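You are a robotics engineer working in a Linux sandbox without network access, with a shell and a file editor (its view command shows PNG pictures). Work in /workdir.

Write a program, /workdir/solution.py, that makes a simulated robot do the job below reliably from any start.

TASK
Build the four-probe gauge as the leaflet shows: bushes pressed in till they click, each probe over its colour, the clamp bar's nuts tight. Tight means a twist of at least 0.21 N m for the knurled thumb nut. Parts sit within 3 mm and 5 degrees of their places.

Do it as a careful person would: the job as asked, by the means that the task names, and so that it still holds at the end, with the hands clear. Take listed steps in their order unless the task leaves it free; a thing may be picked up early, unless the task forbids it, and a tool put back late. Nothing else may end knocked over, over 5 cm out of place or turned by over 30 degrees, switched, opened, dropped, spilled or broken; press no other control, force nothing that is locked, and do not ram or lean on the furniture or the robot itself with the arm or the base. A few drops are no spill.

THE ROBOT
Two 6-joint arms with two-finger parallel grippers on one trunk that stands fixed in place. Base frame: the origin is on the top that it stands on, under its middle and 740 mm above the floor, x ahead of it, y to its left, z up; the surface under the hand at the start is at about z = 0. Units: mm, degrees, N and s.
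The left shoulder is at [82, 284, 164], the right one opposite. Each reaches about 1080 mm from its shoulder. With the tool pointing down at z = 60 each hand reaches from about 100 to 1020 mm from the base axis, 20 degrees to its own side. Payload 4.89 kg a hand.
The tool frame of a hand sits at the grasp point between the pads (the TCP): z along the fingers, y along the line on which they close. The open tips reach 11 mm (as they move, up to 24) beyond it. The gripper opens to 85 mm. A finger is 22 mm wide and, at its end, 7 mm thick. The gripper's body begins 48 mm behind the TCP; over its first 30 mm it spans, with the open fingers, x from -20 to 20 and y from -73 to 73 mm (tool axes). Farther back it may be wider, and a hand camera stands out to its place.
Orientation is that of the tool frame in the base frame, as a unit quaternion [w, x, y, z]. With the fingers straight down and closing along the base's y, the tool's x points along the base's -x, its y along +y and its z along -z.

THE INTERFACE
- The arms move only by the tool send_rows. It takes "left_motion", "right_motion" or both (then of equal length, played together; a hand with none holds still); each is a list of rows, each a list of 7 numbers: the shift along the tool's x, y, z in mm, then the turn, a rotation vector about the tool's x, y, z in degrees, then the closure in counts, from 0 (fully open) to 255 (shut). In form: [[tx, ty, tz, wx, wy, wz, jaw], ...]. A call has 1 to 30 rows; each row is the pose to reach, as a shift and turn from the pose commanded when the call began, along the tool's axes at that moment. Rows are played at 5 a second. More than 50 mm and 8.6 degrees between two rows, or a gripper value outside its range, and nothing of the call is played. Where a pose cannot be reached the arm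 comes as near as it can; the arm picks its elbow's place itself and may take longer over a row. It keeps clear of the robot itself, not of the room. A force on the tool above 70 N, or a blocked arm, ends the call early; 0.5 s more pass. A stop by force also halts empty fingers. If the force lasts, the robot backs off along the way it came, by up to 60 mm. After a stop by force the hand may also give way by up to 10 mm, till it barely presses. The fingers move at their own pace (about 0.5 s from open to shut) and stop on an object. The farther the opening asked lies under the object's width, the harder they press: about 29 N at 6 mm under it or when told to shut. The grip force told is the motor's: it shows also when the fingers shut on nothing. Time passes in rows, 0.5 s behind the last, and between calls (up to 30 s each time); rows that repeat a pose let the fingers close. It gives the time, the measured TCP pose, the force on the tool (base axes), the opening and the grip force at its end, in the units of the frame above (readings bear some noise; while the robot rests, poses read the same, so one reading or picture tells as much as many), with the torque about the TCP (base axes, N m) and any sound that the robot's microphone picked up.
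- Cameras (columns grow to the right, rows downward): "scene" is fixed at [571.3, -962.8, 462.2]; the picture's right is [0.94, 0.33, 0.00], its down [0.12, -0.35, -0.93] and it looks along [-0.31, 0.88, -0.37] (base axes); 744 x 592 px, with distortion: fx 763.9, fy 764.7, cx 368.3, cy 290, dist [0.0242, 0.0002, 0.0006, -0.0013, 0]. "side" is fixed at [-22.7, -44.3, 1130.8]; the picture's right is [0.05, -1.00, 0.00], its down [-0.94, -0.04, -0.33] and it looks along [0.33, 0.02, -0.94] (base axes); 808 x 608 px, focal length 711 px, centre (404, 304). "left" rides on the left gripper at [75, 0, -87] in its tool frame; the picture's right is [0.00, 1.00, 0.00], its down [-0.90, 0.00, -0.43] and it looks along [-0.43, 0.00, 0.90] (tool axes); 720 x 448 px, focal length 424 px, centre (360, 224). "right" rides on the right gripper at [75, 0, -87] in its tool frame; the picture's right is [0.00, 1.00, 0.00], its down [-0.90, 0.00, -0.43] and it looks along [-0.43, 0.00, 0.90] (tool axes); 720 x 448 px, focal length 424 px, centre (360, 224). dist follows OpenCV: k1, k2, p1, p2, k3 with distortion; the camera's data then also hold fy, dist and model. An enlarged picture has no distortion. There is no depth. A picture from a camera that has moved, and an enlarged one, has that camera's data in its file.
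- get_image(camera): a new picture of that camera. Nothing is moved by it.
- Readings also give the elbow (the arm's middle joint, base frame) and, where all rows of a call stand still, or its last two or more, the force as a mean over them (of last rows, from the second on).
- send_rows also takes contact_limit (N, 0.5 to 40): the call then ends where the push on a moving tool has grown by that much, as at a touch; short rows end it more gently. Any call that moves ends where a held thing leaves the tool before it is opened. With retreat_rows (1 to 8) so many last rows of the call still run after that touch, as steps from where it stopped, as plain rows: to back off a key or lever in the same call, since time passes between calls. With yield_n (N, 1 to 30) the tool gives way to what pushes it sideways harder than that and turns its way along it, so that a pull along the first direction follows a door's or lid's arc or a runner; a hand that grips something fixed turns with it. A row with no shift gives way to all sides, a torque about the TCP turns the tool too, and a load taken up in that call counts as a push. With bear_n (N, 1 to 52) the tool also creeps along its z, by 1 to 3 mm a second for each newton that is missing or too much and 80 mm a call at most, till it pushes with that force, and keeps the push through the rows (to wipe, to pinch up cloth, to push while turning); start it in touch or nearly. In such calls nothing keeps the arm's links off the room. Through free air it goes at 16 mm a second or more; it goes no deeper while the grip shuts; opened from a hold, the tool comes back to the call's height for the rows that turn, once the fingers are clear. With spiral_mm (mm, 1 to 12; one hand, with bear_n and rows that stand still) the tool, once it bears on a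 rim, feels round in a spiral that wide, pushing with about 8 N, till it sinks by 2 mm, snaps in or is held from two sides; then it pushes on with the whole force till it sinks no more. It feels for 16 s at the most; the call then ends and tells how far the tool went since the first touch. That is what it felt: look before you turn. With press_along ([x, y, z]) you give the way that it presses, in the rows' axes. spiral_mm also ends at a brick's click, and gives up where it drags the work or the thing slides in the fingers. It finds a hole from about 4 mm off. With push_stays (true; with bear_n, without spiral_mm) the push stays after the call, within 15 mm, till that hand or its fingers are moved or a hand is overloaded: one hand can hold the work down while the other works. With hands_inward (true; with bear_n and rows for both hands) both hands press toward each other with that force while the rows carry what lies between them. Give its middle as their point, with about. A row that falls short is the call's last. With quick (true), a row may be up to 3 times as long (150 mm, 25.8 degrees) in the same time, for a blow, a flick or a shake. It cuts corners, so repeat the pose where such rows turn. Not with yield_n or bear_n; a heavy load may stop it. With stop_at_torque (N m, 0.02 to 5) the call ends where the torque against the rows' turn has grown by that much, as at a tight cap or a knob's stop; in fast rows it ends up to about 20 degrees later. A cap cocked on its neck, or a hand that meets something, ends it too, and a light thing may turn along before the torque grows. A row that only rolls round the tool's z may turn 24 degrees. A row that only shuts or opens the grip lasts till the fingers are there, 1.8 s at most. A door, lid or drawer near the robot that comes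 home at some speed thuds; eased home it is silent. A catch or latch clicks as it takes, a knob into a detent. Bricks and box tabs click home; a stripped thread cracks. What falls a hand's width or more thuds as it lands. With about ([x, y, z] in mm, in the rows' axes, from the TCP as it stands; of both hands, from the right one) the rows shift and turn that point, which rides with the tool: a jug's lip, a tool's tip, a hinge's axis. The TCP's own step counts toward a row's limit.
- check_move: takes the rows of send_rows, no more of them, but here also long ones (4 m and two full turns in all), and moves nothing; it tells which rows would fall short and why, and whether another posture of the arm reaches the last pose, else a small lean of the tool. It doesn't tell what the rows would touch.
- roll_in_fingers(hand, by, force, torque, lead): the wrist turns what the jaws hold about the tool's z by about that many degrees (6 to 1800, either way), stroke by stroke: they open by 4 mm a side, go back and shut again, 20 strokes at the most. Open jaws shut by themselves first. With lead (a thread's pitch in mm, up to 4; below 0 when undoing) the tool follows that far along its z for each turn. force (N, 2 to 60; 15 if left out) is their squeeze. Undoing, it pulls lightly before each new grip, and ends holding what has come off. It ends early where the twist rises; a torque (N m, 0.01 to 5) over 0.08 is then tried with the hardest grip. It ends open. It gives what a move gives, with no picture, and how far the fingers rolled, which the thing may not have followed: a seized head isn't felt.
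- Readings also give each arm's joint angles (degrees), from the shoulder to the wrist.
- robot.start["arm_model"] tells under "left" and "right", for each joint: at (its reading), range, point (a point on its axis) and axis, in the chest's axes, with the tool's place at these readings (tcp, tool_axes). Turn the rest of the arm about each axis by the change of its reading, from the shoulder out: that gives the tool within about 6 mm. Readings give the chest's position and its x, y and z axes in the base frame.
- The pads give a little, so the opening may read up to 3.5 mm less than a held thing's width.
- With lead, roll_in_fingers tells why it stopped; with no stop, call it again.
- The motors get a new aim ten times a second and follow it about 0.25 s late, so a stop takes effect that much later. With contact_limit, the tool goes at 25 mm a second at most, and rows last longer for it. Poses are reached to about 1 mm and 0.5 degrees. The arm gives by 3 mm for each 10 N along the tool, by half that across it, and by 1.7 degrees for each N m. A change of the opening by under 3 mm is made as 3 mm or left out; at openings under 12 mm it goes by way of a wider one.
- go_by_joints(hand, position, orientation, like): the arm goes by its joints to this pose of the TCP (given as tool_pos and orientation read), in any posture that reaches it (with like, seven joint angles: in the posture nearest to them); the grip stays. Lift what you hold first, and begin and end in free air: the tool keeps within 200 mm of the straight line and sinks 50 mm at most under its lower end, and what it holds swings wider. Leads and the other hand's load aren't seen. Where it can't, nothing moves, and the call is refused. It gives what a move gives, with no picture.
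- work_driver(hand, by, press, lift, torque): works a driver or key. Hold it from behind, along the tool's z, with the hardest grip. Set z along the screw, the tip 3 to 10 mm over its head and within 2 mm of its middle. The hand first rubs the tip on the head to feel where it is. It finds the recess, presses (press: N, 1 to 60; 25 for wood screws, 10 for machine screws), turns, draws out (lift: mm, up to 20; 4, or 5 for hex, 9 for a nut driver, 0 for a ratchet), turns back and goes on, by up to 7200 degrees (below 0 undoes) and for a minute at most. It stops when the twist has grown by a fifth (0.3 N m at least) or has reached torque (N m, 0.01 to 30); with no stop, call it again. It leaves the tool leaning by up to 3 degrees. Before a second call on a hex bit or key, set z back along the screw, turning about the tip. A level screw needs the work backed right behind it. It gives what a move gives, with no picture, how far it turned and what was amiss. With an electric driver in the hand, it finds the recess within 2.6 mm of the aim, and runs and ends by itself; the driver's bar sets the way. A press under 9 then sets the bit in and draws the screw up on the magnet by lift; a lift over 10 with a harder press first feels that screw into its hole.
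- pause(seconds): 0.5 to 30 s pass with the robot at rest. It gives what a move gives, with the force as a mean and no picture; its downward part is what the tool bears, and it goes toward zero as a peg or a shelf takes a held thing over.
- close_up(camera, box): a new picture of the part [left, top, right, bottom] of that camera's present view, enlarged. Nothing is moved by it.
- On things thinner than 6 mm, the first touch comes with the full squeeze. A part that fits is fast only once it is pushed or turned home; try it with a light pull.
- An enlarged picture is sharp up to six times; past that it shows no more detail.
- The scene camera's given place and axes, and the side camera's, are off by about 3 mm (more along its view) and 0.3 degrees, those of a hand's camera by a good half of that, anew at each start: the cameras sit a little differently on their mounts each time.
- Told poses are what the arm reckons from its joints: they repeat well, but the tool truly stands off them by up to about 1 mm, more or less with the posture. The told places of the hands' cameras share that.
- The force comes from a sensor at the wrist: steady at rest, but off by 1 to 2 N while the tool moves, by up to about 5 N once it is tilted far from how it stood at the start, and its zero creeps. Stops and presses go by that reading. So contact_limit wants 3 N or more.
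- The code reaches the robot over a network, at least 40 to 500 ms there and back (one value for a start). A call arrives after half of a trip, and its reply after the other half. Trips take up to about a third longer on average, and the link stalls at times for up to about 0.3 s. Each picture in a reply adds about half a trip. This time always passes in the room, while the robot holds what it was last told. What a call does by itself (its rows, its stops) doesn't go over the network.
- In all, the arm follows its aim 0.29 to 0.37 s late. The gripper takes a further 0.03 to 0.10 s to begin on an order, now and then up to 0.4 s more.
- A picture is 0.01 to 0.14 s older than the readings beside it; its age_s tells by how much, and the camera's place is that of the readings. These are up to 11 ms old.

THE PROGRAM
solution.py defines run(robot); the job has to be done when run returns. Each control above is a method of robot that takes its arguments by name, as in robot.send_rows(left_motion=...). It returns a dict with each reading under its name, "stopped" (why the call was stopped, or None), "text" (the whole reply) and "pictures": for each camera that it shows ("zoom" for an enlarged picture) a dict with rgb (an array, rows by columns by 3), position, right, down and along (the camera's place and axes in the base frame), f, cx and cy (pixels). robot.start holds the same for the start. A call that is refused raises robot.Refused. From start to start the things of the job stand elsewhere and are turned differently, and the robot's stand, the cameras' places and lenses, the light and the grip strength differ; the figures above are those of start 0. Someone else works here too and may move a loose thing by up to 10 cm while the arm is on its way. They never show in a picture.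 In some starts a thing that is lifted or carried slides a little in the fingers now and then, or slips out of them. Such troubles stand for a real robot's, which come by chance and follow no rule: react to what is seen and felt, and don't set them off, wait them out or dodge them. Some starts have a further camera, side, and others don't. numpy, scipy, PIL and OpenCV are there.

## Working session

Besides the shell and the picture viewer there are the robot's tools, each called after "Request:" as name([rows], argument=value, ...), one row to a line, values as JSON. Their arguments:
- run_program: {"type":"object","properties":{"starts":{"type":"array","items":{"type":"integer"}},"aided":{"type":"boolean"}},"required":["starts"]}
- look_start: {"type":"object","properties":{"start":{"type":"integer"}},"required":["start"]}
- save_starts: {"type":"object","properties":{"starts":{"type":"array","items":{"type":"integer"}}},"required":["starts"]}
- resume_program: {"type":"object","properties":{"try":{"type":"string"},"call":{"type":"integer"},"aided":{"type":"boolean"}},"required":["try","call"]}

Start 0 reads:
clock: 0.0
left_tool_pos: [596.6, 372.2, 315.0]
left_orientation: [-0.001, 0.0, 1.0, -0.001]
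left_wrist_force: [0.0, 0.0, 0.0]
left_wrist_torque: [0.0, 0.0, 0.0]
left_finger_gap: 85.2
left_finger_force: 0.1
left_joint angles: [-9.3, 4.2, 0.0, 90.3, 94.4, 90.0, -9.3]
left_elbow: [91.9, 418.0, 587.9]
right_tool_pos: [543.4, -140.0, 321.2]
right_orientation: [0.0, 0.0, 1.0, 0.0]
right_wrist_force: [0.0, 0.0, 0.0]
right_wrist_torque: [0.0, 0.0, 0.0]
right_finger_gap: 85.2
right_finger_force: 0.1
right_joint angles: [16.2, 6.9, 0.0, 86.4, 93.3, 90.0, 16.2]
right_elbow: [107.0, -399.0, 586.0]
chest position: [0.0, 0.2, 164.2]
chest axes: [[1.0, 0.0, 0.0], [0.0, 1.0, 0.0], [0.0, 0.0, 1.0]]
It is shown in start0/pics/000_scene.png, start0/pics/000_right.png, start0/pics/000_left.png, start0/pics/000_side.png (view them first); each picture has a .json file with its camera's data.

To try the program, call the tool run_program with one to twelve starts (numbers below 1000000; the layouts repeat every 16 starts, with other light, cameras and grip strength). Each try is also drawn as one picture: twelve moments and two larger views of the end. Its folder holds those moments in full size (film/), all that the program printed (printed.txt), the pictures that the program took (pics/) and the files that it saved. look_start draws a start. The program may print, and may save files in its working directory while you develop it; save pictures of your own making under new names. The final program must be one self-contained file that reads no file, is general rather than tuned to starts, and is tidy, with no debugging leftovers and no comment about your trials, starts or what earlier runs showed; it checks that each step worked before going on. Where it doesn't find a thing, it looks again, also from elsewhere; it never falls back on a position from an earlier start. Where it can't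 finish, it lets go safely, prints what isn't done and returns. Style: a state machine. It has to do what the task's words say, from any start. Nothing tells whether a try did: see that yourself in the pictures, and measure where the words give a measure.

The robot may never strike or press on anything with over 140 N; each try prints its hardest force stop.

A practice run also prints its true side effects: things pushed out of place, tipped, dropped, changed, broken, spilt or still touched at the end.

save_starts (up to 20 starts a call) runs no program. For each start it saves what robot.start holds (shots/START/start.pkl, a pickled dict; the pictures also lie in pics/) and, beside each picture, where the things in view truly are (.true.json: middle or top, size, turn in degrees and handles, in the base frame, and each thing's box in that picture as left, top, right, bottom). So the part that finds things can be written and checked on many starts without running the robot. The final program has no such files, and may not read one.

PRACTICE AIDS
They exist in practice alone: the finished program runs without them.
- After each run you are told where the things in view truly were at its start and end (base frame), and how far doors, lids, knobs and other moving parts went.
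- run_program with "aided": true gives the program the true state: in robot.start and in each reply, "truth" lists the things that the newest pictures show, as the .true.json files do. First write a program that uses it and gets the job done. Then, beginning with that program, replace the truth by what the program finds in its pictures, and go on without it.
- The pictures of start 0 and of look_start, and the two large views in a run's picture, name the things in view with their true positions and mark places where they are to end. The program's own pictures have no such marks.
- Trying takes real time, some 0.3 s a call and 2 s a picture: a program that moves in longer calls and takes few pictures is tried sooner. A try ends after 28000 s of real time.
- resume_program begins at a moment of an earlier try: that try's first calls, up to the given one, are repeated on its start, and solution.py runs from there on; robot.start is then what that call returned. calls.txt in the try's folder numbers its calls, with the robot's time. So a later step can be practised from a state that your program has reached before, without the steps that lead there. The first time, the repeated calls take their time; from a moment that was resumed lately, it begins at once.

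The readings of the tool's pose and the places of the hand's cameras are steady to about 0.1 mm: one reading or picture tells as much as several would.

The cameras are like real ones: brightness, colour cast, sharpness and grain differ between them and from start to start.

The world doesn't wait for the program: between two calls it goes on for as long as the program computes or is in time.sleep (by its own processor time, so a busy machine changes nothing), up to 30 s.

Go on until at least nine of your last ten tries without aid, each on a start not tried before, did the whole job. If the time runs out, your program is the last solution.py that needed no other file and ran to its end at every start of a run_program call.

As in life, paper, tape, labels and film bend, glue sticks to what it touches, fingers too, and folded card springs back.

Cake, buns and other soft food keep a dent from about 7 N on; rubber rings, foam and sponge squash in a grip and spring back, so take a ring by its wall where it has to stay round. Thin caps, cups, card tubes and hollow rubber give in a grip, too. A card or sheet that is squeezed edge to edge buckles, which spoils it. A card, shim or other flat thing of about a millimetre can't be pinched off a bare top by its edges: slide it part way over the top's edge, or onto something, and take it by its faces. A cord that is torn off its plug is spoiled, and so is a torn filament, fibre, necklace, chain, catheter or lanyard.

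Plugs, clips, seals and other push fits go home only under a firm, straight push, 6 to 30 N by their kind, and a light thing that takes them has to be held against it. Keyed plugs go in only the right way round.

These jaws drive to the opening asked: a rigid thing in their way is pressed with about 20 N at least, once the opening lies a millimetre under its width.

```bash
cd /workdir; ls -laR . | head -100; nproc; free -g; python3 -V
```

```text
.:
total 16
drwxr-xr-x  4 agent agent 4096 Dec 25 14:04 .
drwxr-xr-x 22 root  root  4096 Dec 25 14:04 ..
drwxr-xr-x  2 agent agent 4096 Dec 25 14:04 pics
drwxr-xr-x  3 agent agent 4096 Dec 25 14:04 start0

./pics:
total 8
drwxr-xr-x 2 agent agent 4096 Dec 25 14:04 .
drwxr-xr-x 4 agent agent 4096 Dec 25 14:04 ..

./start0:
total 12
drwxr-xr-x 3 agent agent 4096 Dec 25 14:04 .
drwxr-xr-x 4 agent agent 4096 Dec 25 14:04 ..
drwxr-xr-x 2 agent agent 4096 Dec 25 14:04 pics

./start0/pics:
total 1860
drwxr-xr-x 2 agent agent   4096 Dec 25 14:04 .
drwxr-xr-x 3 agent agent   4096 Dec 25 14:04 ..
-rw-r--r-- 1 agent agent    188 Jan  1  1970 000_left.json
-rw-r--r-- 1 agent agent 334788 Jan  1  1970 000_left.png
-rw-r--r-- 1 agent agent    193 Jan  1  1970 000_right.json
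-rw-r--r-- 1 agent agent 390854 Jan  1  1970 000_right.png
-rw-r--r-- 1 agent agent    272 Jan  1  1970 000_scene.json
-rw-r--r-- 1 agent agent 566299 Jan  1  1970 000_scene.png
-rw-r--r-- 1 agent agent    196 Jan  1  1970 000_side.json
-rw-r--r-- 1 agent agent 578218 Jan  1  1970 000_side.png
2
               total        used        free      shared  buff/cache   available
Mem:               3           0           3           0           0           3
Swap:              0           0           0
Python 3.13.15
```

View /workdir/start0/pics/000_scene.png

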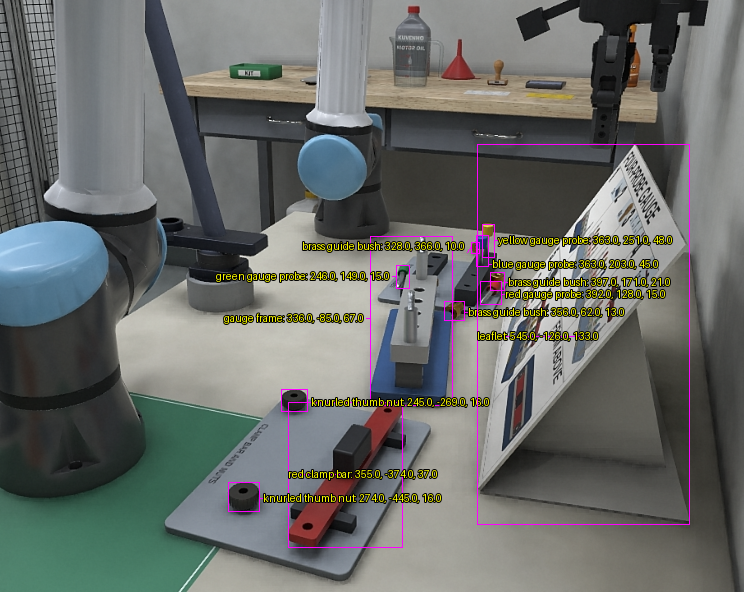

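View /workdir/start0/pics/000_right.png

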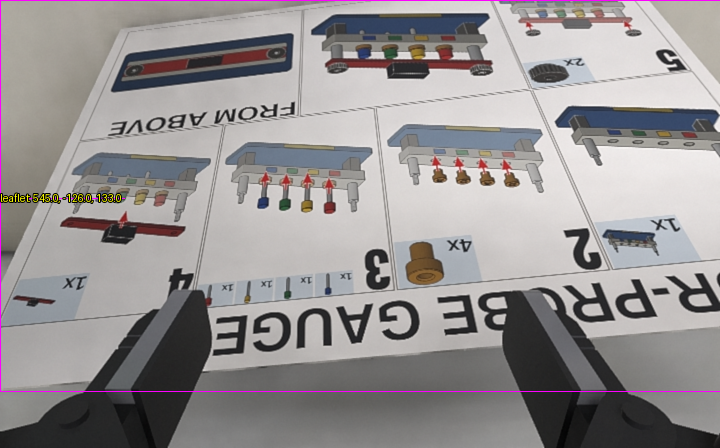

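View /workdir/start0/pics/000_left.png

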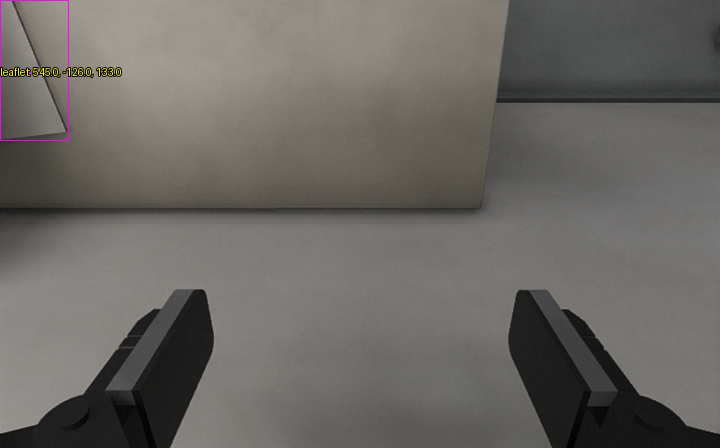

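View /workdir/start0/pics/000_side.png

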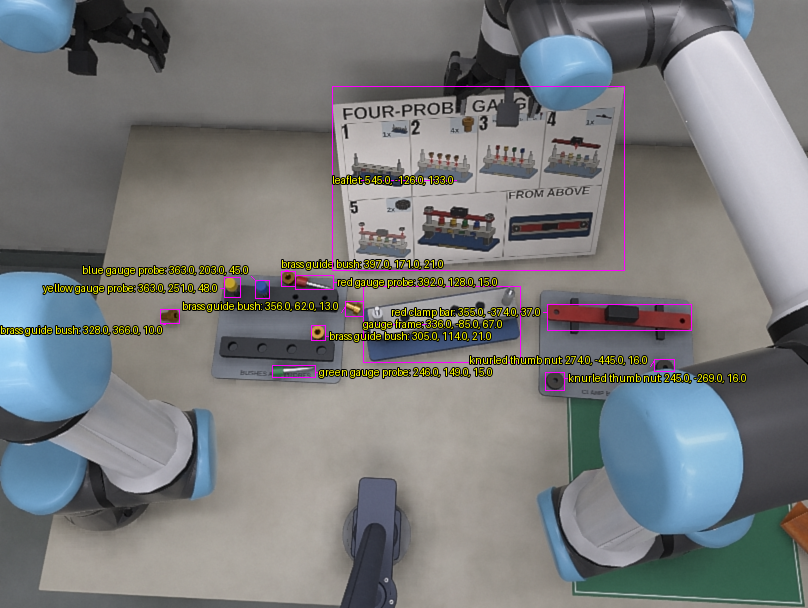

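Request:
save_starts(starts=[0,1,2,3,4,5,6,7,8,9,10,11,12,13,14,15])

```text
shots/0: start.pkl, pics/000_scene.true.json, pics/000_right.true.json, pics/000_left.true.json, pics/000_side.true.json
shots/1: start.pkl, pics/000_scene.true.json, pics/000_right.true.json, pics/000_left.true.json, pics/000_side.true.json
shots/2: start.pkl, pics/000_scene.true.json, pics/000_right.true.json, pics/000_left.true.json, pics/000_side.true.json
shots/3: start.pkl, pics/000_scene.true.json, pics/000_right.true.json, pics/000_left.true.json, pics/000_side.true.json
shots/4: start.pkl, pics/000_scene.true.json, pics/000_right.true.json, pics/000_left.true.json, pics/000_side.true.json
shots/5: start.pkl, pics/000_scene.true.json, pics/000_right.true.json, pics/000_left.true.json, pics/000_side.true.json
shots/6: start.pkl, pics/000_scene.true.json, pics/000_right.true.json, pics/000_left.true.json, pics/000_side.true.json
shots/7: start.pkl, pics/000_scene.true.json, pics/000_right.true.json, pics/000_left.true.json, pics/000_side.true.json
shots/8: start.pkl, pics/000_scene.true.json, pics/000_right.true.json, pics/000_left.true.json, pics/000_side.true.json
shots/9: start.pkl, pics/000_scene.true.json, pics/000_right.true.json, pics/000_left.true.json, pics/000_side.true.json
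shots/10: start.pkl, pics/000_scene.true.json, pics/000_right.true.json, pics/000_left.true.json, pics/000_side.true.json
shots/11: start.pkl, pics/000_scene.true.json, pics/000_right.true.json, pics/000_left.true.json, pics/000_side.true.json
shots/12: start.pkl, pics/000_scene.true.json, pics/000_right.true.json, pics/000_left.true.json, pics/000_side.true.json
shots/13: start.pkl, pics/000_scene.true.json, pics/000_right.true.json, pics/000_left.true.json, pics/000_side.true.json
shots/14: start.pkl, pics/000_scene.true.json, pics/000_right.true.json, pics/000_left.true.json, pics/000_side.true.json
shots/15: start.pkl, pics/000_scene.true.json, pics/000_right.true.json, pics/000_left.true.json, pics/000_side.true.json
```

```bash
cd /workdir; cat start0/pics/*.json
```

```text
{"position": [522.7, 372.2, 402.7], "right": [-0.0012, 1.0, 0.0008], "down": [0.9033, 0.0007, 0.429], "along": [0.429, 0.0012, -0.9033], "f": 424.1, "cx": 360.0, "cy": 224.0, "age_s": 0.1}{"position": [468.8, -140.5, 407.5], "right": [-0.0011, 1.0, 0.0016], "down": [0.9029, 0.0003, 0.4299], "along": [0.4299, 0.0018, -0.9029], "f": 424.1, "cx": 360.0, "cy": 224.0, "age_s": 0.092}{"position": [571.3, -962.8, 462.2], "right": [0.9439, 0.3301, 0.0], "down": [0.1221, -0.3491, -0.9291], "along": [-0.3067, 0.877, -0.3699], "f": 763.9, "cx": 368.3, "cy": 290.0, "fy": 764.7, "dist": [0.0242, 0.0002, 0.0006, -0.0013, 0], "model": "radial", "age_s": 0.087}{"position": [-22.7, -44.3, 1130.8], "right": [0.0469, -0.9989, 0.0], "down": [-0.9434, -0.0443, -0.3287], "along": [0.3283, 0.0154, -0.9444], "f": 711.1, "cx": 404.0, "cy": 304.0, "age_s": 0.116}
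```

```bash
cd /workdir; ls shots/0 shots/0/pics shots/1/pics; cat shots/0/pics/000_side.true.json; echo; python3 -c "
import pickle
s=pickle.load(open('shots/0/start.pkl','rb'))
for k,v in s.items():
    if k=='pictures':
        for c,p in v.items(): print(c,{a:(b if a!='rgb' else b.shape) for a,b in p.items()})
    else: print(k,':',v)
"; pip list 2>/dev/null
```

```text
shots/0:
pics
start.pkl

shots/0/pics:
000_left.json
000_left.png
000_left.true.json
000_right.json
000_right.png
000_right.true.json
000_scene.json
000_scene.png
000_scene.true.json
000_side.json
000_side.png
000_side.true.json

shots/1/pics:
000_left.json
000_left.png
000_left.true.json
000_right.json
000_right.png
000_right.true.json
000_scene.json
000_scene.png
000_scene.true.json
000_side.json
000_side.png
000_side.true.json
{"time_s": 0.0, "things": [{"name": "gauge frame", "centre": [336.0, -85.0, 67.0], "size": [250.0, 90.0, 134.0], "yaw": 102.0, "tilt": 0, "foot_top_z": [0.0, 134.0], "box": [363, 286, 520, 362]}, {"name": "red gauge probe", "centre": [392.0, 128.0, 15.0], "size": [18.0, 18.0, 62.0], "yaw": 175.0, "tilt": 83, "foot_top_z": [-1.0, 31.0], "box": [295, 275, 333, 289]}, {"name": "yellow gauge probe", "centre": [363.0, 251.0, 48.0], "size": [18.0, 18.0, 80.0], "yaw": -90.0, "tilt": 0, "foot_top_z": [8.0, 88.0], "box": [224, 277, 240, 297]}, {"name": "green gauge probe", "centre": [246.0, 149.0, 15.0], "size": [18.0, 18.0, 68.0], "yaw": -170.0, "tilt": 84, "foot_top_z": [1.0, 29.0], "box": [272, 365, 315, 377]}, {"name": "blue gauge probe", "centre": [363.0, 203.0, 45.0], "size": [18.0, 18.0, 74.0], "yaw": -90.0, "tilt": 0, "foot_top_z": [8.0, 82.0], "box": [255, 280, 269, 298]}, {"name": "red clamp bar", "centre": [355.0, -374.0, 37.0], "size": [232.0, 26.0, 34.0], "yaw": -92.0,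 "tilt": 0, "foot_top_z": [20.0, 54.0], "box": [547, 304, 691, 330]}, {"name": "brass guide bush", "centre": [328.0, 366.0, 10.0], "size": [22.0, 22.0, 25.0], "yaw": 13.0, "tilt": 75, "foot_top_z": [-8.0, 28.0], "box": [160, 309, 179, 323]}, {"name": "brass guide bush", "centre": [305.0, 114.0, 21.0], "size": [22.0, 22.0, 25.0], "yaw": -112.0, "tilt": 0, "foot_top_z": [8.0, 33.0], "box": [311, 325, 325, 340]}, {"name": "brass guide bush", "centre": [397.0, 171.0, 21.0], "size": [22.0, 22.0, 25.0], "yaw": 178.0, "tilt": 0, "foot_top_z": [8.0, 33.0], "box": [281, 271, 295, 286]}, {"name": "brass guide bush", "centre": [356.0, 62.0, 13.0], "size": [22.0, 22.0, 25.0], "yaw": 140.0, "tilt": 98, "foot_top_z": [-3.0, 28.0], "box": [345, 301, 363, 316]}, {"name": "knurled thumb nut", "centre": [274.0, -445.0, 16.0], "size": [28.0, 28.0, 15.0], "yaw": 52.0, "tilt": 0, "foot_top_z": [8.0, 23.0], "box": [654, 359, 674, 371]}, {"name": "knurled thumb nut", "centre": [245.0, -269.0, 16.0], "size": [28.0, 28.0, 15.0], "yaw": 57.0, "tilt": 0, "foot_top_z": [8.0, 23.0], "box": [545, 372, 564, 390]}, {"name": "leaflet", "centre": [545.0, -126.0, 133.0], "size": [420.0, 193.0, 265.0], "yaw": -83.0, "tilt": 0, "foot_top_z": [0.0, 265.0], "box": [332, 86, 624, 270]}]}
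stopped : None
text : clock: 0.0
left_tool_pos: [596.6, 372.2, 315.0]
left_orientation: [-0.001, 0.0, 1.0, -0.001]
left_wrist_force: [0.0, 0.0, 0.0]
left_wrist_torque: [0.0, 0.0, 0.0]
left_finger_gap: 85.2
left_finger_force: 0.1
left_joint angles: [-9.3, 4.2, 0.0, 90.3, 94.4, 90.0, -9.3]
left_elbow: [91.9, 418.0, 587.9]
right_tool_pos: [543.4, -140.0, 321.2]
right_orientation: [0.0, 0.0, 1.0, 0.0]
right_wrist_force: [0.0, 0.0, 0.0]
right_wrist_torque: [0.0, 0.0, 0.0]
right_finger_gap: 85.2
right_finger_force: 0.1
right_joint angles: [16.2, 6.9, 0.0, 86.4, 93.3, 90.0, 16.2]
right_elbow: [107.0, -399.0, 586.0]
chest position: [0.0, 0.2, 164.2]
chest axes: [[1.0, 0.0, 0.0], [0.0, 1.0, 0.0], [0.0, 0.0, 1.0]]
clock : 0.0
left_tool_pos : [596.6, 372.2, 315.0]
left_orientation : [-0.001, 0.0, 1.0, -0.001]
left_wrist_force : [0.0, 0.0, 0.0]
left_wrist_torque : [0.0, 0.0, 0.0]
left_finger_gap : 85.2
left_finger_force : 0.1
left_joint angles : [-9.3, 4.2, 0.0, 90.3, 94.4, 90.0, -9.3]
left_elbow : [91.9, 418.0, 587.9]
right_tool_pos : [543.4, -140.0, 321.2]
right_orientation : [0.0, 0.0, 1.0, 0.0]
right_wrist_force : [0.0, 0.0, 0.0]
right_wrist_torque : [0.0, 0.0, 0.0]
right_finger_gap : 85.2
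right_finger_force : 0.1
right_joint angles : [16.2, 6.9, 0.0, 86.4, 93.3, 90.0, 16.2]
right_elbow : [107.0, -399.0, 586.0]
chest position : [0.0, 0.2, 164.2]
chest axes : [[1.0, 0.0, 0.0], [0.0, 1.0, 0.0], [0.0, 0.0, 1.0]]
scene {'position': array([ 571.3, -962.8,  462.2]), 'right': array([0.9439, 0.3301, 0.    ]), 'down': array([ 0.1221, -0.3491, -0.9291]), 'along': array([-0.3067,  0.877 , -0.3699]), 'f': 763.9, 'cx': 368.3, 'cy': 290.0, 'fy': 764.7, 'dist': array([ 0.0242,  0.0002,  0.0006, -0.0013,  0.    ]), 'model': 'radial', 'age_s': 0.087, 'rgb': (592, 744, 3)}
right {'position': array([ 468.8, -140.5,  407.5]), 'right': array([-0.0011,  1.    ,  0.0016]), 'down': array([9.029e-01, 3.000e-04, 4.299e-01]), 'along': array([ 0.4299,  0.0018, -0.9029]), 'f': 424.1, 'cx': 360.0, 'cy': 224.0, 'age_s': 0.092, 'rgb': (448, 720, 3)}
left {'position': array([522.7, 372.2, 402.7]), 'right': array([-1.2e-03,  1.0e+00,  8.0e-04]), 'down': array([9.033e-01, 7.000e-04, 4.290e-01]), 'along': array([ 0.429 ,  0.0012, -0.9033]), 'f': 424.1, 'cx': 360.0, 'cy': 224.0, 'age_s': 0.1, 'rgb': (448, 720, 3)}
side {'position': array([ -22.7,  -44.3, 1130.8]), 'right': array([ 0.0469, -0.9989,  0.    ]), 'down': array([-0.9434, -0.0443, -0.3287]), 'along': array([ 0.3283,  0.0154, -0.9444]), 'f': 711.1, 'cx': 404.0, 'cy': 304.0, 'age_s': 0.116, 'rgb': (608, 808, 3)}
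arm_model : {'left': {'at': [-9.32, 4.23, 0.0, 90.26, 94.42, 89.96, -9.34], 'range': [[-170.0, 170.0], [-95.0, 112.0], [0.0, 0.0], [2.0, 164.0], [-66.0, 273.0], [-170.0, 170.0], [-175.0, 175.0]], 'point': [[60.0, 420.0, 0.0], [82.4, 283.8, 0.0], [82.4, 283.8, 0.0], [92.1, 418.2, 423.9], [477.7, 481.5, 393.2], [498.3, 356.2, 393.2], [596.9, 372.3, 293.1]], 'axis': [[0.0, 0.0, -1.0], [-0.162, 0.9868, 0.0], [0.0, 0.0, 0.0], [-0.162, 0.9868, 0.0], [0.162, -0.9868, 0.0], [0.9868, 0.162, -0.0013], [0.0012, 0.0009, 1.0]], 'slides': [False, False, False, False, False, False, False], 'tcp': [596.7, 372.1, 151.0], 'tool_axes': [[-1.0, 0.0003, 0.0012], [0.0003, 1.0, -0.0009], [-0.0012, -0.0009, -1.0]]}, 'right': {'at': [16.22, 6.9, 0.0, 86.43, 93.32, 90.01, 16.25], 'range': [[-170.0, 170.0], [-95.0, 112.0], [0.0, 0.0], [2.0, 164.0], [-66.0, 273.0], [-170.0, 170.0], [-175.0, 175.0]], 'point': [[60.0, -420.0, 0.0], [21.5, -287.5, 0.0], [21.5, -287.5, 0.0], [107.1, -399.0, 422.0], [482.8, -289.7, 399.2], [447.4, -167.8, 399.2], [543.4, -139.9, 299.2]], 'axis': [[0.0, 0.0, 1.0], [-0.2793, 0.9602, 0.0], [0.0, 0.0, 0.0], [-0.2793, 0.9602, 0.0], [0.2793, -0.9602, 0.0], [-0.9602, -0.2793, 0.0002], [-0.0002, -0.0002, -1.0]], 'slides': [False, False, False, False, False, False, False], 'tcp': [543.3, -139.9, 157.1], 'tool_axes': [[-1.0, 0.0005, 0.0002], [0.0005, 1.0, -0.0002], [-0.0002, -0.0002, -1.0]]}}
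```

```bash
cd /workdir; python3 -c "
import json,glob,pickle
for i in range(16):
    d={}
    for f in glob.glob(f'shots/{i}/pics/*.true.json'):
        for t in json.load(open(f))['things']:
            d[(t['name'],tuple(t['centre']))]=t
    s=pickle.load(open(f'shots/{i}/start.pkl','rb'))
    print('---',i, list(s['pictures']), s['left_tool_pos'], s['right_tool_pos'], s['chest position'], s['pictures']['scene']['position'], s['arm_model']['left']['point'][0], s['arm_model']['right']['point'][0])
    for k in sorted(d):
        t=d[k]; print('  ',t['name'][:18].ljust(18),t['centre'],t['size'],t['yaw'],t['tilt'])
" | sed 's/\.0//g'; python3 -c "
import cv2,scipy,numpy,PIL;print(cv2.__version__,scipy.__version__,numpy.__version__)
try:
    import matplotlib; print(matplotlib.__version__)
except Exception as e: print(e)"
```

```text
--- 0 ['scene', 'right', 'left', 'side'] [596.6, 372.2, 315] [543.4, -140, 321.2] [0, 0.2, 164.2] [ 571.3 -962.8  462.2] [60, 420, 0] [60, -420, 0]
   blue gauge probe   [363, 203, 45] [18, 18, 74] -90 0
   brass guide bush   [305, 114, 21] [22, 22, 25] -112 0
   brass guide bush   [328, 366, 10] [22, 22, 25] 13 75
   brass guide bush   [356, 62, 13] [22, 22, 25] 140 98
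   brass guide bush   [397, 171, 21] [22, 22, 25] 178 0
   gauge frame        [336, -85, 67] [250, 90, 134] 102 0
   green gauge probe  [246, 149, 15] [18, 18, 68] -170 84
   knurled thumb nut  [245, -269, 16] [28, 28, 15] 57 0
   knurled thumb nut  [274, -445, 16] [28, 28, 15] 52 0
   leaflet            [545, -126, 133] [420, 193, 265] -83 0
   red clamp bar      [355, -374, 37] [232, 26, 34] -92 0
   red gauge probe    [392, 128, 15] [18, 18, 62] 175 83
   yellow gauge probe [363, 251, 48] [18, 18, 80] -90 0
--- 1 ['scene', 'right', 'left', 'side'] [368.3, 299.9, 361.4] [555.8, -72.7, 316.5] [-0, -0.1, 164.1] [  112.2 -1313.3   490.2] [60, 420, 0] [60, -420, 0]
   blue gauge probe   [363, 203, 45] [18, 18, 74] -90 0
   brass guide bush   [241, 263, 21] [22, 22, 25] 111 0
   brass guide bush   [258, 80, 21] [22, 22, 25] -38 0
   brass guide bush   [327, 241, 21] [22, 22, 25] -18 0
   brass guide bush   [455, 34, 10] [22, 22, 25] -168 75
   bush board         [318, 179, 17] [210, 180, 34] -90 0
   gauge frame        [293, -88, 67] [250, 90, 134] -112 0
   green gauge probe  [229, 131, 12] [18, 18, 68] -122 96
   knurled thumb nut  [231, -303, 12] [28, 28, 15] 168 44
   knurled thumb nut  [409, -424, 12] [28, 28, 15] 42 43
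   leaflet            [570, -63, 133] [420, 193, 265] -86 0
   red clamp bar      [360, -396, 37] [232, 26, 34] -99 0
   red gauge probe    [405, 229, 15] [18, 18, 62] -11 83
   yellow gauge probe [363, 251, 48] [18, 18, 80] -90 0
--- 2 ['scene', 'right', 'left', 'side'] [403.6, 248.4, 366.6] [387.4, -22, 373.2] [0, -0, 164.1] [ -45.7 -915.4  409.3] [60, 420, 0] [60, -420, 0]
   blue gauge probe   [363, 203, 45] [18, 18, 74] -90 0
   brass guide bush   [323, 117, 21] [22, 22, 25] -105 0
   brass guide bush   [402, 146, 21] [22, 22, 25] -167 0
   brass guide bush   [402, 240, 21] [22, 22, 25] -12 0
   brass guide bush   [419, 62, 11] [22, 22, 25] -176 90
   bush board         [318, 179, 17] [210, 180, 34] -90 0
   gauge frame        [253, -75, 67] [250, 90, 134] 98 0
   green gauge probe  [339, 333, 7] [18, 18, 68] 123 84
   knurled thumb nut  [263, -400, 16] [28, 28, 15] -176 0
   knurled thumb nut  [400, -280, 16] [28, 28, 15] 8 0
   leaflet            [555, -72, 133] [420, 193, 265] -95 0
   red clamp bar      [366, -371, 37] [232, 26, 34] -87 0
   red gauge probe    [279, 321, 7] [18, 18, 62] 81 83
   yellow gauge probe [363, 251, 48] [18, 18, 80] -90 0
--- 3 ['scene', 'right', 'left', 'side'] [547.1, 459.1, 293.3] [553.1, -94.5, 287.8] [-0, -0, 164] [ 241.3 1230.5  729.9] [60, 420, 0] [60, -420, 0]
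   blue gauge probe   [335, 212, 45] [18, 18, 74] -88 0
   brass guide bush   [240, 86, 21] [22, 22, 25] -163 0
   brass guide bush   [294, 278, 21] [22, 22, 25] 160 0
   brass guide bush   [332, 6, 10] [22, 22, 25] 93 75
   brass guide bush   [411, 289, 13] [22, 22, 25] -17 0
   gauge frame        [314, -46, 67] [250, 90, 134] 161 0
   green gauge probe  [282, 125, 15] [18, 18, 68] 175 84
   knurled thumb nut  [264, -260, 16] [28, 28, 15] 130 0
   knurled thumb nut  [270, -332, 16] [28, 28, 15] 121 0
   leaflet            [571, -70, 133] [420, 193, 265] -93 0
   red clamp bar      [365, -398, 37] [232, 26, 34] -102 0
   red gauge probe    [241, 301, 7] [18, 18, 62] 96 83
   yellow gauge probe [333, 260, 48] [18, 18, 80] -88 0
--- 4 ['scene', 'right', 'left', 'side'] [532.5, 536.2, 328.5] [474, 21.2, 245] [0.1, -0.1, 163.9] [ 365.5 1030.4  475.8] [60, 420, 0] [60, -420, 0]
   blue gauge probe   [313, 203, 45] [18, 18, 74] -90 0
   brass guide bush   [172, 25, 13] [22, 22, 25] 48 180
   brass guide bush   [201, 244, 21] [22, 22, 25] 29 0
   brass guide bush   [260, 104, 21] [22, 22, 25] -56 0
   brass guide bush   [267, 211, 21] [22, 22, 25] -171 0
   bush board         [268, 179, 17] [210, 180, 34] -90 0
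   gauge frame        [214, -84, 67] [250, 90, 134] -26 0
   green gauge probe  [260, 265, 15] [18, 18, 68] -147 84
   knurled thumb nut  [170, -278, 12] [28, 28, 15] 152 42
   knurled thumb nut  [347, -380, 16] [28, 28, 15] -179 0
   leaflet            [503, -110, 133] [420, 193, 265] -96 0
   red clamp bar      [304, -403, 37] [232, 26, 34] -94 0
   red gauge probe    [173, 200, 11] [18, 18, 62] -27 94
   yellow gauge probe [313, 251, 48] [18, 18, 80] -90 0
--- 5 ['scene', 'right', 'left', 'side'] [499.7, 255.8, 317.6] [460.9, -115.2, 333.8] [0, -0.1, 164.1] [339.  788.1 422.2] [60, 420, 0] [60, -420, 0]
   blue gauge probe   [318, 206, 45] [18, 18, 74] -90 0
   brass guide bush   [184, 139, 21] [22, 22, 25] -116 0
   brass guide bush   [189, 93, 21] [22, 22, 25] 134 0
   brass guide bush   [273, 139, 21] [22, 22, 25] -159 0
   brass guide bush   [363, 266, 21] [22, 22, 25] 142 0
   bush board         [273, 182, 17] [210, 180, 34] -90 0
   clamp bar board    [261, -328, 10] [250, 180, 20] -93 0
   gauge frame        [271, -85, 67] [250, 90, 134] 8 0
   green gauge probe  [355, 75, 12] [18, 18, 68] -14 95
   knurled thumb nut  [207, -333, 16] [28, 28, 15] 58 0
   knurled thumb nut  [358, -333, 12] [28, 28, 15] 22 42
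   leaflet            [525, -75, 133] [420, 193, 265] -88 0
   red clamp bar      [306, -330, 37] [232, 26, 34] -93 0
   red gauge probe    [266, 255, 15] [18, 18, 62] 14 83
   yellow gauge probe [319, 254, 48] [18, 18, 80] -90 0
--- 6 ['scene', 'right', 'left', 'side'] [579.5, 430.4, 270.9] [387.2, -36.5, 359.2] [-0.1, -0, 163.9] [  34.  -836.7  578. ] [60, 420, 0] [60, -420, 0]
   blue gauge probe   [413, 253, 45] [18, 18, 74] -90 0
   brass guide bush   [277, 383, 13] [22, 22, 25] 114 180
   brass guide bush   [290, 282, 21] [22, 22, 25] -174 0
   brass guide bush   [362, 238, 21] [22, 22, 25] 136 0
   brass guide bush   [439, 44, 10] [22, 22, 25] -27 75
   bush board         [368, 229, 17] [210, 180, 34] -90 0
   clamp bar board    [368, -311, 10] [250, 180, 20] -90 0
   gauge frame        [363, -42, 67] [250, 90, 134] -94 0
   green gauge probe  [355, 145, 15] [18, 18, 68] -18 84
   knurled thumb nut  [268, -246, 9] [28, 28, 15] -134 13
   knurled thumb nut  [322, -212, 16] [28, 28, 15] 158 0
   leaflet            [601, 22, 133] [420, 193, 265] -85 0
   red clamp bar      [413, -311, 37] [232, 26, 34] -90 0
   red gauge probe    [423, 346, 7] [18, 18, 62] 87 83
   yellow gauge probe [413, 301, 48] [18, 18, 80] -90 0
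--- 7 ['scene', 'right', 'left', 'side'] [390.6, 270.7, 362.1] [553.5, -91.6, 329.7] [-0.1, -0, 164] [-25.8 703.1 532.1] [60, 420, 0] [60, -420, 0]
   blue gauge probe   [363, 203, 45] [18, 18, 74] -90 0
   brass guide bush   [203, 169, 9] [22, 22, 25] -84 76
   brass guide bush   [230, 291, 13] [22, 22, 25] -11 0
   brass guide bush   [304, 118, 21] [22, 22, 25] -54 0
   brass guide bush   [402, 188, 21] [22, 22, 25] -178 0
   bush board         [318, 179, 17] [210, 180, 34] -90 0
   gauge frame        [326, -85, 67] [250, 90, 134] -115 0
   green gauge probe  [393, 76, 12] [18, 18, 68] 6 96
   knurled thumb nut  [286, -493, 12] [28, 28, 15] -47 41
   knurled thumb nut  [320, -327, 16] [28, 28, 15] 93 0
   leaflet            [551, -187, 133] [420, 193, 265] -85 0
   red clamp bar      [363, -361, 37] [232, 26, 34] -90 0
   red gauge probe    [240, 124, 15] [18, 18, 62] 179 83
   yellow gauge probe [363, 251, 48] [18, 18, 80] -90 0
--- 8 ['scene', 'right', 'left', 'side'] [406, 387.5, 368.4] [474.5, -19.5, 288.1] [0.1, -0.1, 164] [ 58.8 851.5 369. ] [60, 420, 0] [60, -420, 0]
   blue gauge probe   [413, 253, 45] [18, 18, 74] -90 0
   brass guide bush   [258, 199, 10] [22, 22, 25] 91 75
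   brass guide bush   [259, 272, 10] [22, 22, 25] 68 75
   brass guide bush   [351, 309, 21] [22, 22, 25] -38 0
   brass guide bush   [376, 262, 21] [22, 22, 25] -13 0
   bush board         [368, 229, 17] [210, 180, 34] -90 0
   clamp bar board    [354, -303, 10] [250, 180, 20] -89 0
   gauge frame        [347, -24, 67] [250, 90, 134] -178 0
   green gauge probe  [292, 141, 15] [18, 18, 68] 176 82
   knurled thumb nut  [340, -425, 16] [28, 28, 15] 174 0
   knurled thumb nut  [340, -191, 16] [28, 28, 15] 142 0
   leaflet            [603, -68, 133] [420, 193, 265] -94 0
   red clamp bar      [399, -302, 37] [232, 26, 34] -89 0
   red gauge probe    [447, 235, 15] [18, 18, 62] -1 83
   yellow gauge probe [413, 301, 48] [18, 18, 80] -90 0
--- 9 ['scene', 'right', 'left', 'side'] [480.1, 290.7, 336.1] [386.6, -38.8, 349.3] [0.1, -0.1, 164] [383.7 796.  405.1] [60, 420, 0] [60, -420, 0]
   blue gauge probe   [363, 203, 45] [18, 18, 74] -90 0
   brass guide bush   [241, 146, 21] [22, 22, 25] -170 0
   brass guide bush   [248, 105, 21] [22, 22, 25] -78 0
   brass guide bush   [312, 95, 21] [22, 22, 25] -2 0
   brass guide bush   [320, 207, 21] [22, 22, 25] -171 0
   bush board         [318, 179, 17] [210, 180, 34] -90 0
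   gauge frame        [276, -29, 67] [250, 90, 134] -18 0
   green gauge probe  [418, 109, 11] [18, 18, 68] 150 93
   knurled thumb nut  [285, -271, 16] [28, 28, 15] -21 0
   knurled thumb nut  [301, -439, 16] [28, 28, 15] -144 0
   leaflet            [564, -89, 133] [420, 193, 265] -88 0
   red clamp bar      [353, -351, 37] [232, 26, 34] -88 0
   red gauge probe    [224, 183, 12] [18, 18, 62] -80 95
   yellow gauge probe [363, 251, 48] [18, 18, 80] -90 0
--- 10 ['scene', 'right', 'left', 'side'] [390.5, 525.4, 325.6] [475, -8.4, 278.5] [0, -0.1, 164] [377.4 962.6 485.8] [60, 420, 0] [60, -420, 0]
   blue gauge probe   [355, 209, 45] [18, 18, 74] -85 0
   brass guide bush   [211, 93, 9] [22, 22, 25] -126 76
   brass guide bush   [231, 334, 13] [22, 22, 25] 83 180
   brass guide bush   [307, 161, 21] [22, 22, 25] -118 0
   brass guide bush   [394, 164, 21] [22, 22, 25] 10 0
   bush board         [313, 181, 17] [210, 180, 34] -85 0
   gauge frame        [264, -2, 67] [250, 90, 134] -177 0
   green gauge probe  [457, 271, 7] [18, 18, 68] -130 84
   knurled thumb nut  [282, -442, 16] [28, 28, 15] -174 0
   knurled thumb nut  [409, -275, 11] [28, 28, 15] -155 31
   leaflet            [571, -106, 133] [420, 193, 265] -94 0
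   red clamp bar      [361, -350, 37] [232, 26, 34] -85 0
   red gauge probe    [337, 358, 7] [18, 18, 62] 9 83
   yellow gauge probe [351, 256, 48] [18, 18, 80] -85 0
--- 11 ['scene', 'right', 'left', 'side'] [463.6, 508.5, 346.1] [388, 5.7, 360.8] [0.1, 0.1, 164] [ 178.7 1021.3  339.2] [60, 420, 0] [60, -420, 0]
   blue gauge probe   [363, 203, 45] [18, 18, 74] -90 0
   brass guide bush   [220, 301, 9] [22, 22, 25] -1 76
   brass guide bush   [242, 131, 21] [22, 22, 25] 95 0
   brass guide bush   [323, 141, 21] [22, 22, 25] 178 0
   brass guide bush   [377, 292, 13] [22, 22, 25] -131 0
   bush board         [318, 179, 17] [210, 180, 34] -90 0
   gauge frame        [313, -71, 67] [250, 90, 134] -90 0
   green gauge probe  [330, 257, 15] [18, 18, 68] 169 84
   knurled thumb nut  [260, -482, 16] [28, 28, 15] -102 0
   knurled thumb nut  [289, -401, 16] [28, 28, 15] 36 0
   leaflet            [539, -93, 133] [420, 193, 265] -88 0
   red clamp bar      [342, -385, 37] [232, 26, 34] -85 0
   red gauge probe    [209, 166, 7] [18, 18, 62] 5 83
   yellow gauge probe [363, 251, 48] [18, 18, 80] -90 0
--- 12 ['scene', 'right', 'left', 'side'] [486.4, 426.6, 268.7] [548.5, -116.1, 281.2] [-0.2, -0.1, 164] [354.5 875.2 505.3] [60, 420, 0] [60, -420, 0]
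   blue gauge probe   [313, 253, 45] [18, 18, 74] -90 0
   brass guide bush   [181, 277, 21] [22, 22, 25] -64 0
   brass guide bush   [252, 219, 21] [22, 22, 25] -179 0
   brass guide bush   [271, 182, 21] [22, 22, 25] 105 0
   brass guide bush   [341, 132, 21] [22, 22, 25] -92 0
   bush board         [268, 229, 17] [210, 180, 34] -90 0
   clamp bar board    [271, -314, 10] [250, 180, 20] -92 0
   gauge frame        [258, -31, 67] [250, 90, 134] -90 0
   green gauge probe  [303, 121, 12] [18, 18, 68] 49 95
   knurled thumb nut  [213, -235, 16] [28, 28, 15] 29 0
   knurled thumb nut  [272, -332, 16] [28, 28, 15] -72 0
   leaflet            [527, -66, 133] [420, 193, 265] -90 0
   red clamp bar      [316, -315, 37] [232, 26, 34] -92 0
   red gauge probe    [368, 326, 7] [18, 18, 62] -160 83
   yellow gauge probe [313, 301, 48] [18, 18, 80] -90 0
--- 13 ['scene', 'right', 'left', 'side'] [566.6, 426.7, 267.5] [546.9, -124.6, 313] [0.1, 0.2, 163.9] [260.5 924.9 489.9] [60, 420, 0] [60, -420, 0]
   blue gauge probe   [354, 200, 45] [18, 18, 74] -89 0
   brass guide bush   [275, 41, 11] [22, 22, 25] -173 89
   brass guide bush   [311, 92, 21] [22, 22, 25] -160 0
   brass guide bush   [394, 242, 21] [22, 22, 25] 176 0
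   brass guide bush   [415, 120, 9] [22, 22, 25] -47 76
   bush board         [310, 175, 17] [210, 180, 34] -89 0
   clamp bar board    [325, -355, 10] [250, 180, 20] -85 0
   gauge frame        [305, -53, 67] [250, 90, 134] -9 0
   green gauge probe  [229, 109, 15] [18, 18, 68] -4 84
   knurled thumb nut  [231, -252, 16] [28, 28, 15] 109 0
   knurled thumb nut  [316, -429, 16] [28, 28, 15] -142 0
   leaflet            [582, -3, 133] [420, 193, 265] -89 0
   red clamp bar      [370, -352, 37] [232, 26, 34] -85 0
   red gauge probe    [237, 160, 15] [18, 18, 62] -161 83
   yellow gauge probe [353, 248, 48] [18, 18, 80] -89 0
--- 14 ['scene', 'right', 'left', 'side'] [595, 401.1, 295.2] [556.4, -73, 305.9] [0.1, -0.1, 164.1] [  327.4 -1002.1   450.9] [60, 420, 0] [60, -420, 0]
   blue gauge probe   [363, 203, 45] [18, 18, 74] -90 0
   brass guide bush   [250, 334, 13] [22, 22, 25] 15 180
   brass guide bush   [317, 210, 21] [22, 22, 25] -18 0
   brass guide bush   [392, 293, 13] [22, 22, 25] 167 0
   brass guide bush   [415, 135, 13] [22, 22, 25] -105 0
   gauge frame        [277, -75, 67] [250, 90, 134] 14 0
   green gauge probe  [412, 67, 7] [18, 18, 68] -25 84
   knurled thumb nut  [254, -253, 16] [28, 28, 15] 153 0
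   knurled thumb nut  [403, -446, 11] [28, 28, 15] 118 38
   leaflet            [562, -142, 133] [420, 193, 265] -96 0
   red clamp bar      [358, -370, 37] [232, 26, 34] -96 0
   red gauge probe    [213, 244, 7] [18, 18, 62] 3 83
   yellow gauge probe [363, 251, 48] [18, 18, 80] -90 0
--- 15 ['scene', 'right', 'left', 'side'] [491.9, 270, 337.5] [575.4, -202.7, 298.7] [0, 0.1, 163.9] [  23.3 -875.5  539.2] [60, 420, 0] [60, -420, 0]
   blue gauge probe   [363, 203, 45] [18, 18, 74] -90 0
   brass guide bush   [249, 110, 21] [22, 22, 25] -32 0
   brass guide bush   [316, 257, 21] [22, 22, 25] 160 0
   brass guide bush   [319, 150, 21] [22, 22, 25] -79 0
   brass guide bush   [329, 101, 21] [22, 22, 25] -81 0
   bush board         [318, 179, 17] [210, 180, 34] -90 0
   clamp bar board    [309, -356, 10] [250, 180, 20] -99 0
   gauge frame        [283, -142, 67] [250, 90, 134] 1 0
   green gauge probe  [231, 228, 13] [18, 18, 68] -144 96
   knurled thumb nut  [397, -419, 13] [28, 28, 15] -149 48
   knurled thumb nut  [402, -335, 16] [28, 28, 15] -5 0
   leaflet            [559, -145, 133] [420, 193, 265] -86 0
   red clamp bar      [354, -362, 37] [232, 26, 34] -99 0
   red gauge probe    [401, 269, 14] [18, 18, 62] -148 81
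   yellow gauge probe [363, 251, 48] [18, 18, 80] -90 0
4.12.0 1.16.1 2.3.5
No module named 'matplotlib'
```

```bash
cd /workdir; mkdir -p v; python3 -c "
import cv2,numpy as np
for g in range(2):
    ims=[]
    for i in range(g*8,g*8+8):
        im=cv2.imread(f'shots/{i}/pics/000_side.png')
        if im is None: im=cv2.imread(f'shots/{i}/pics/000_scene.png')
        im=cv2.resize(im,(606,456)); cv2.putText(im,str(i),(10,30),0,1,(0,0,255),2); ims.append(im)
    ims.append(np.zeros_like(ims[0]))
    cv2.imwrite(f'v/m{g}.png',np.vstack([np.hstack(ims[r*3:r*3+3]) for r in range(3)]))
"
```

```text
(no output)
```

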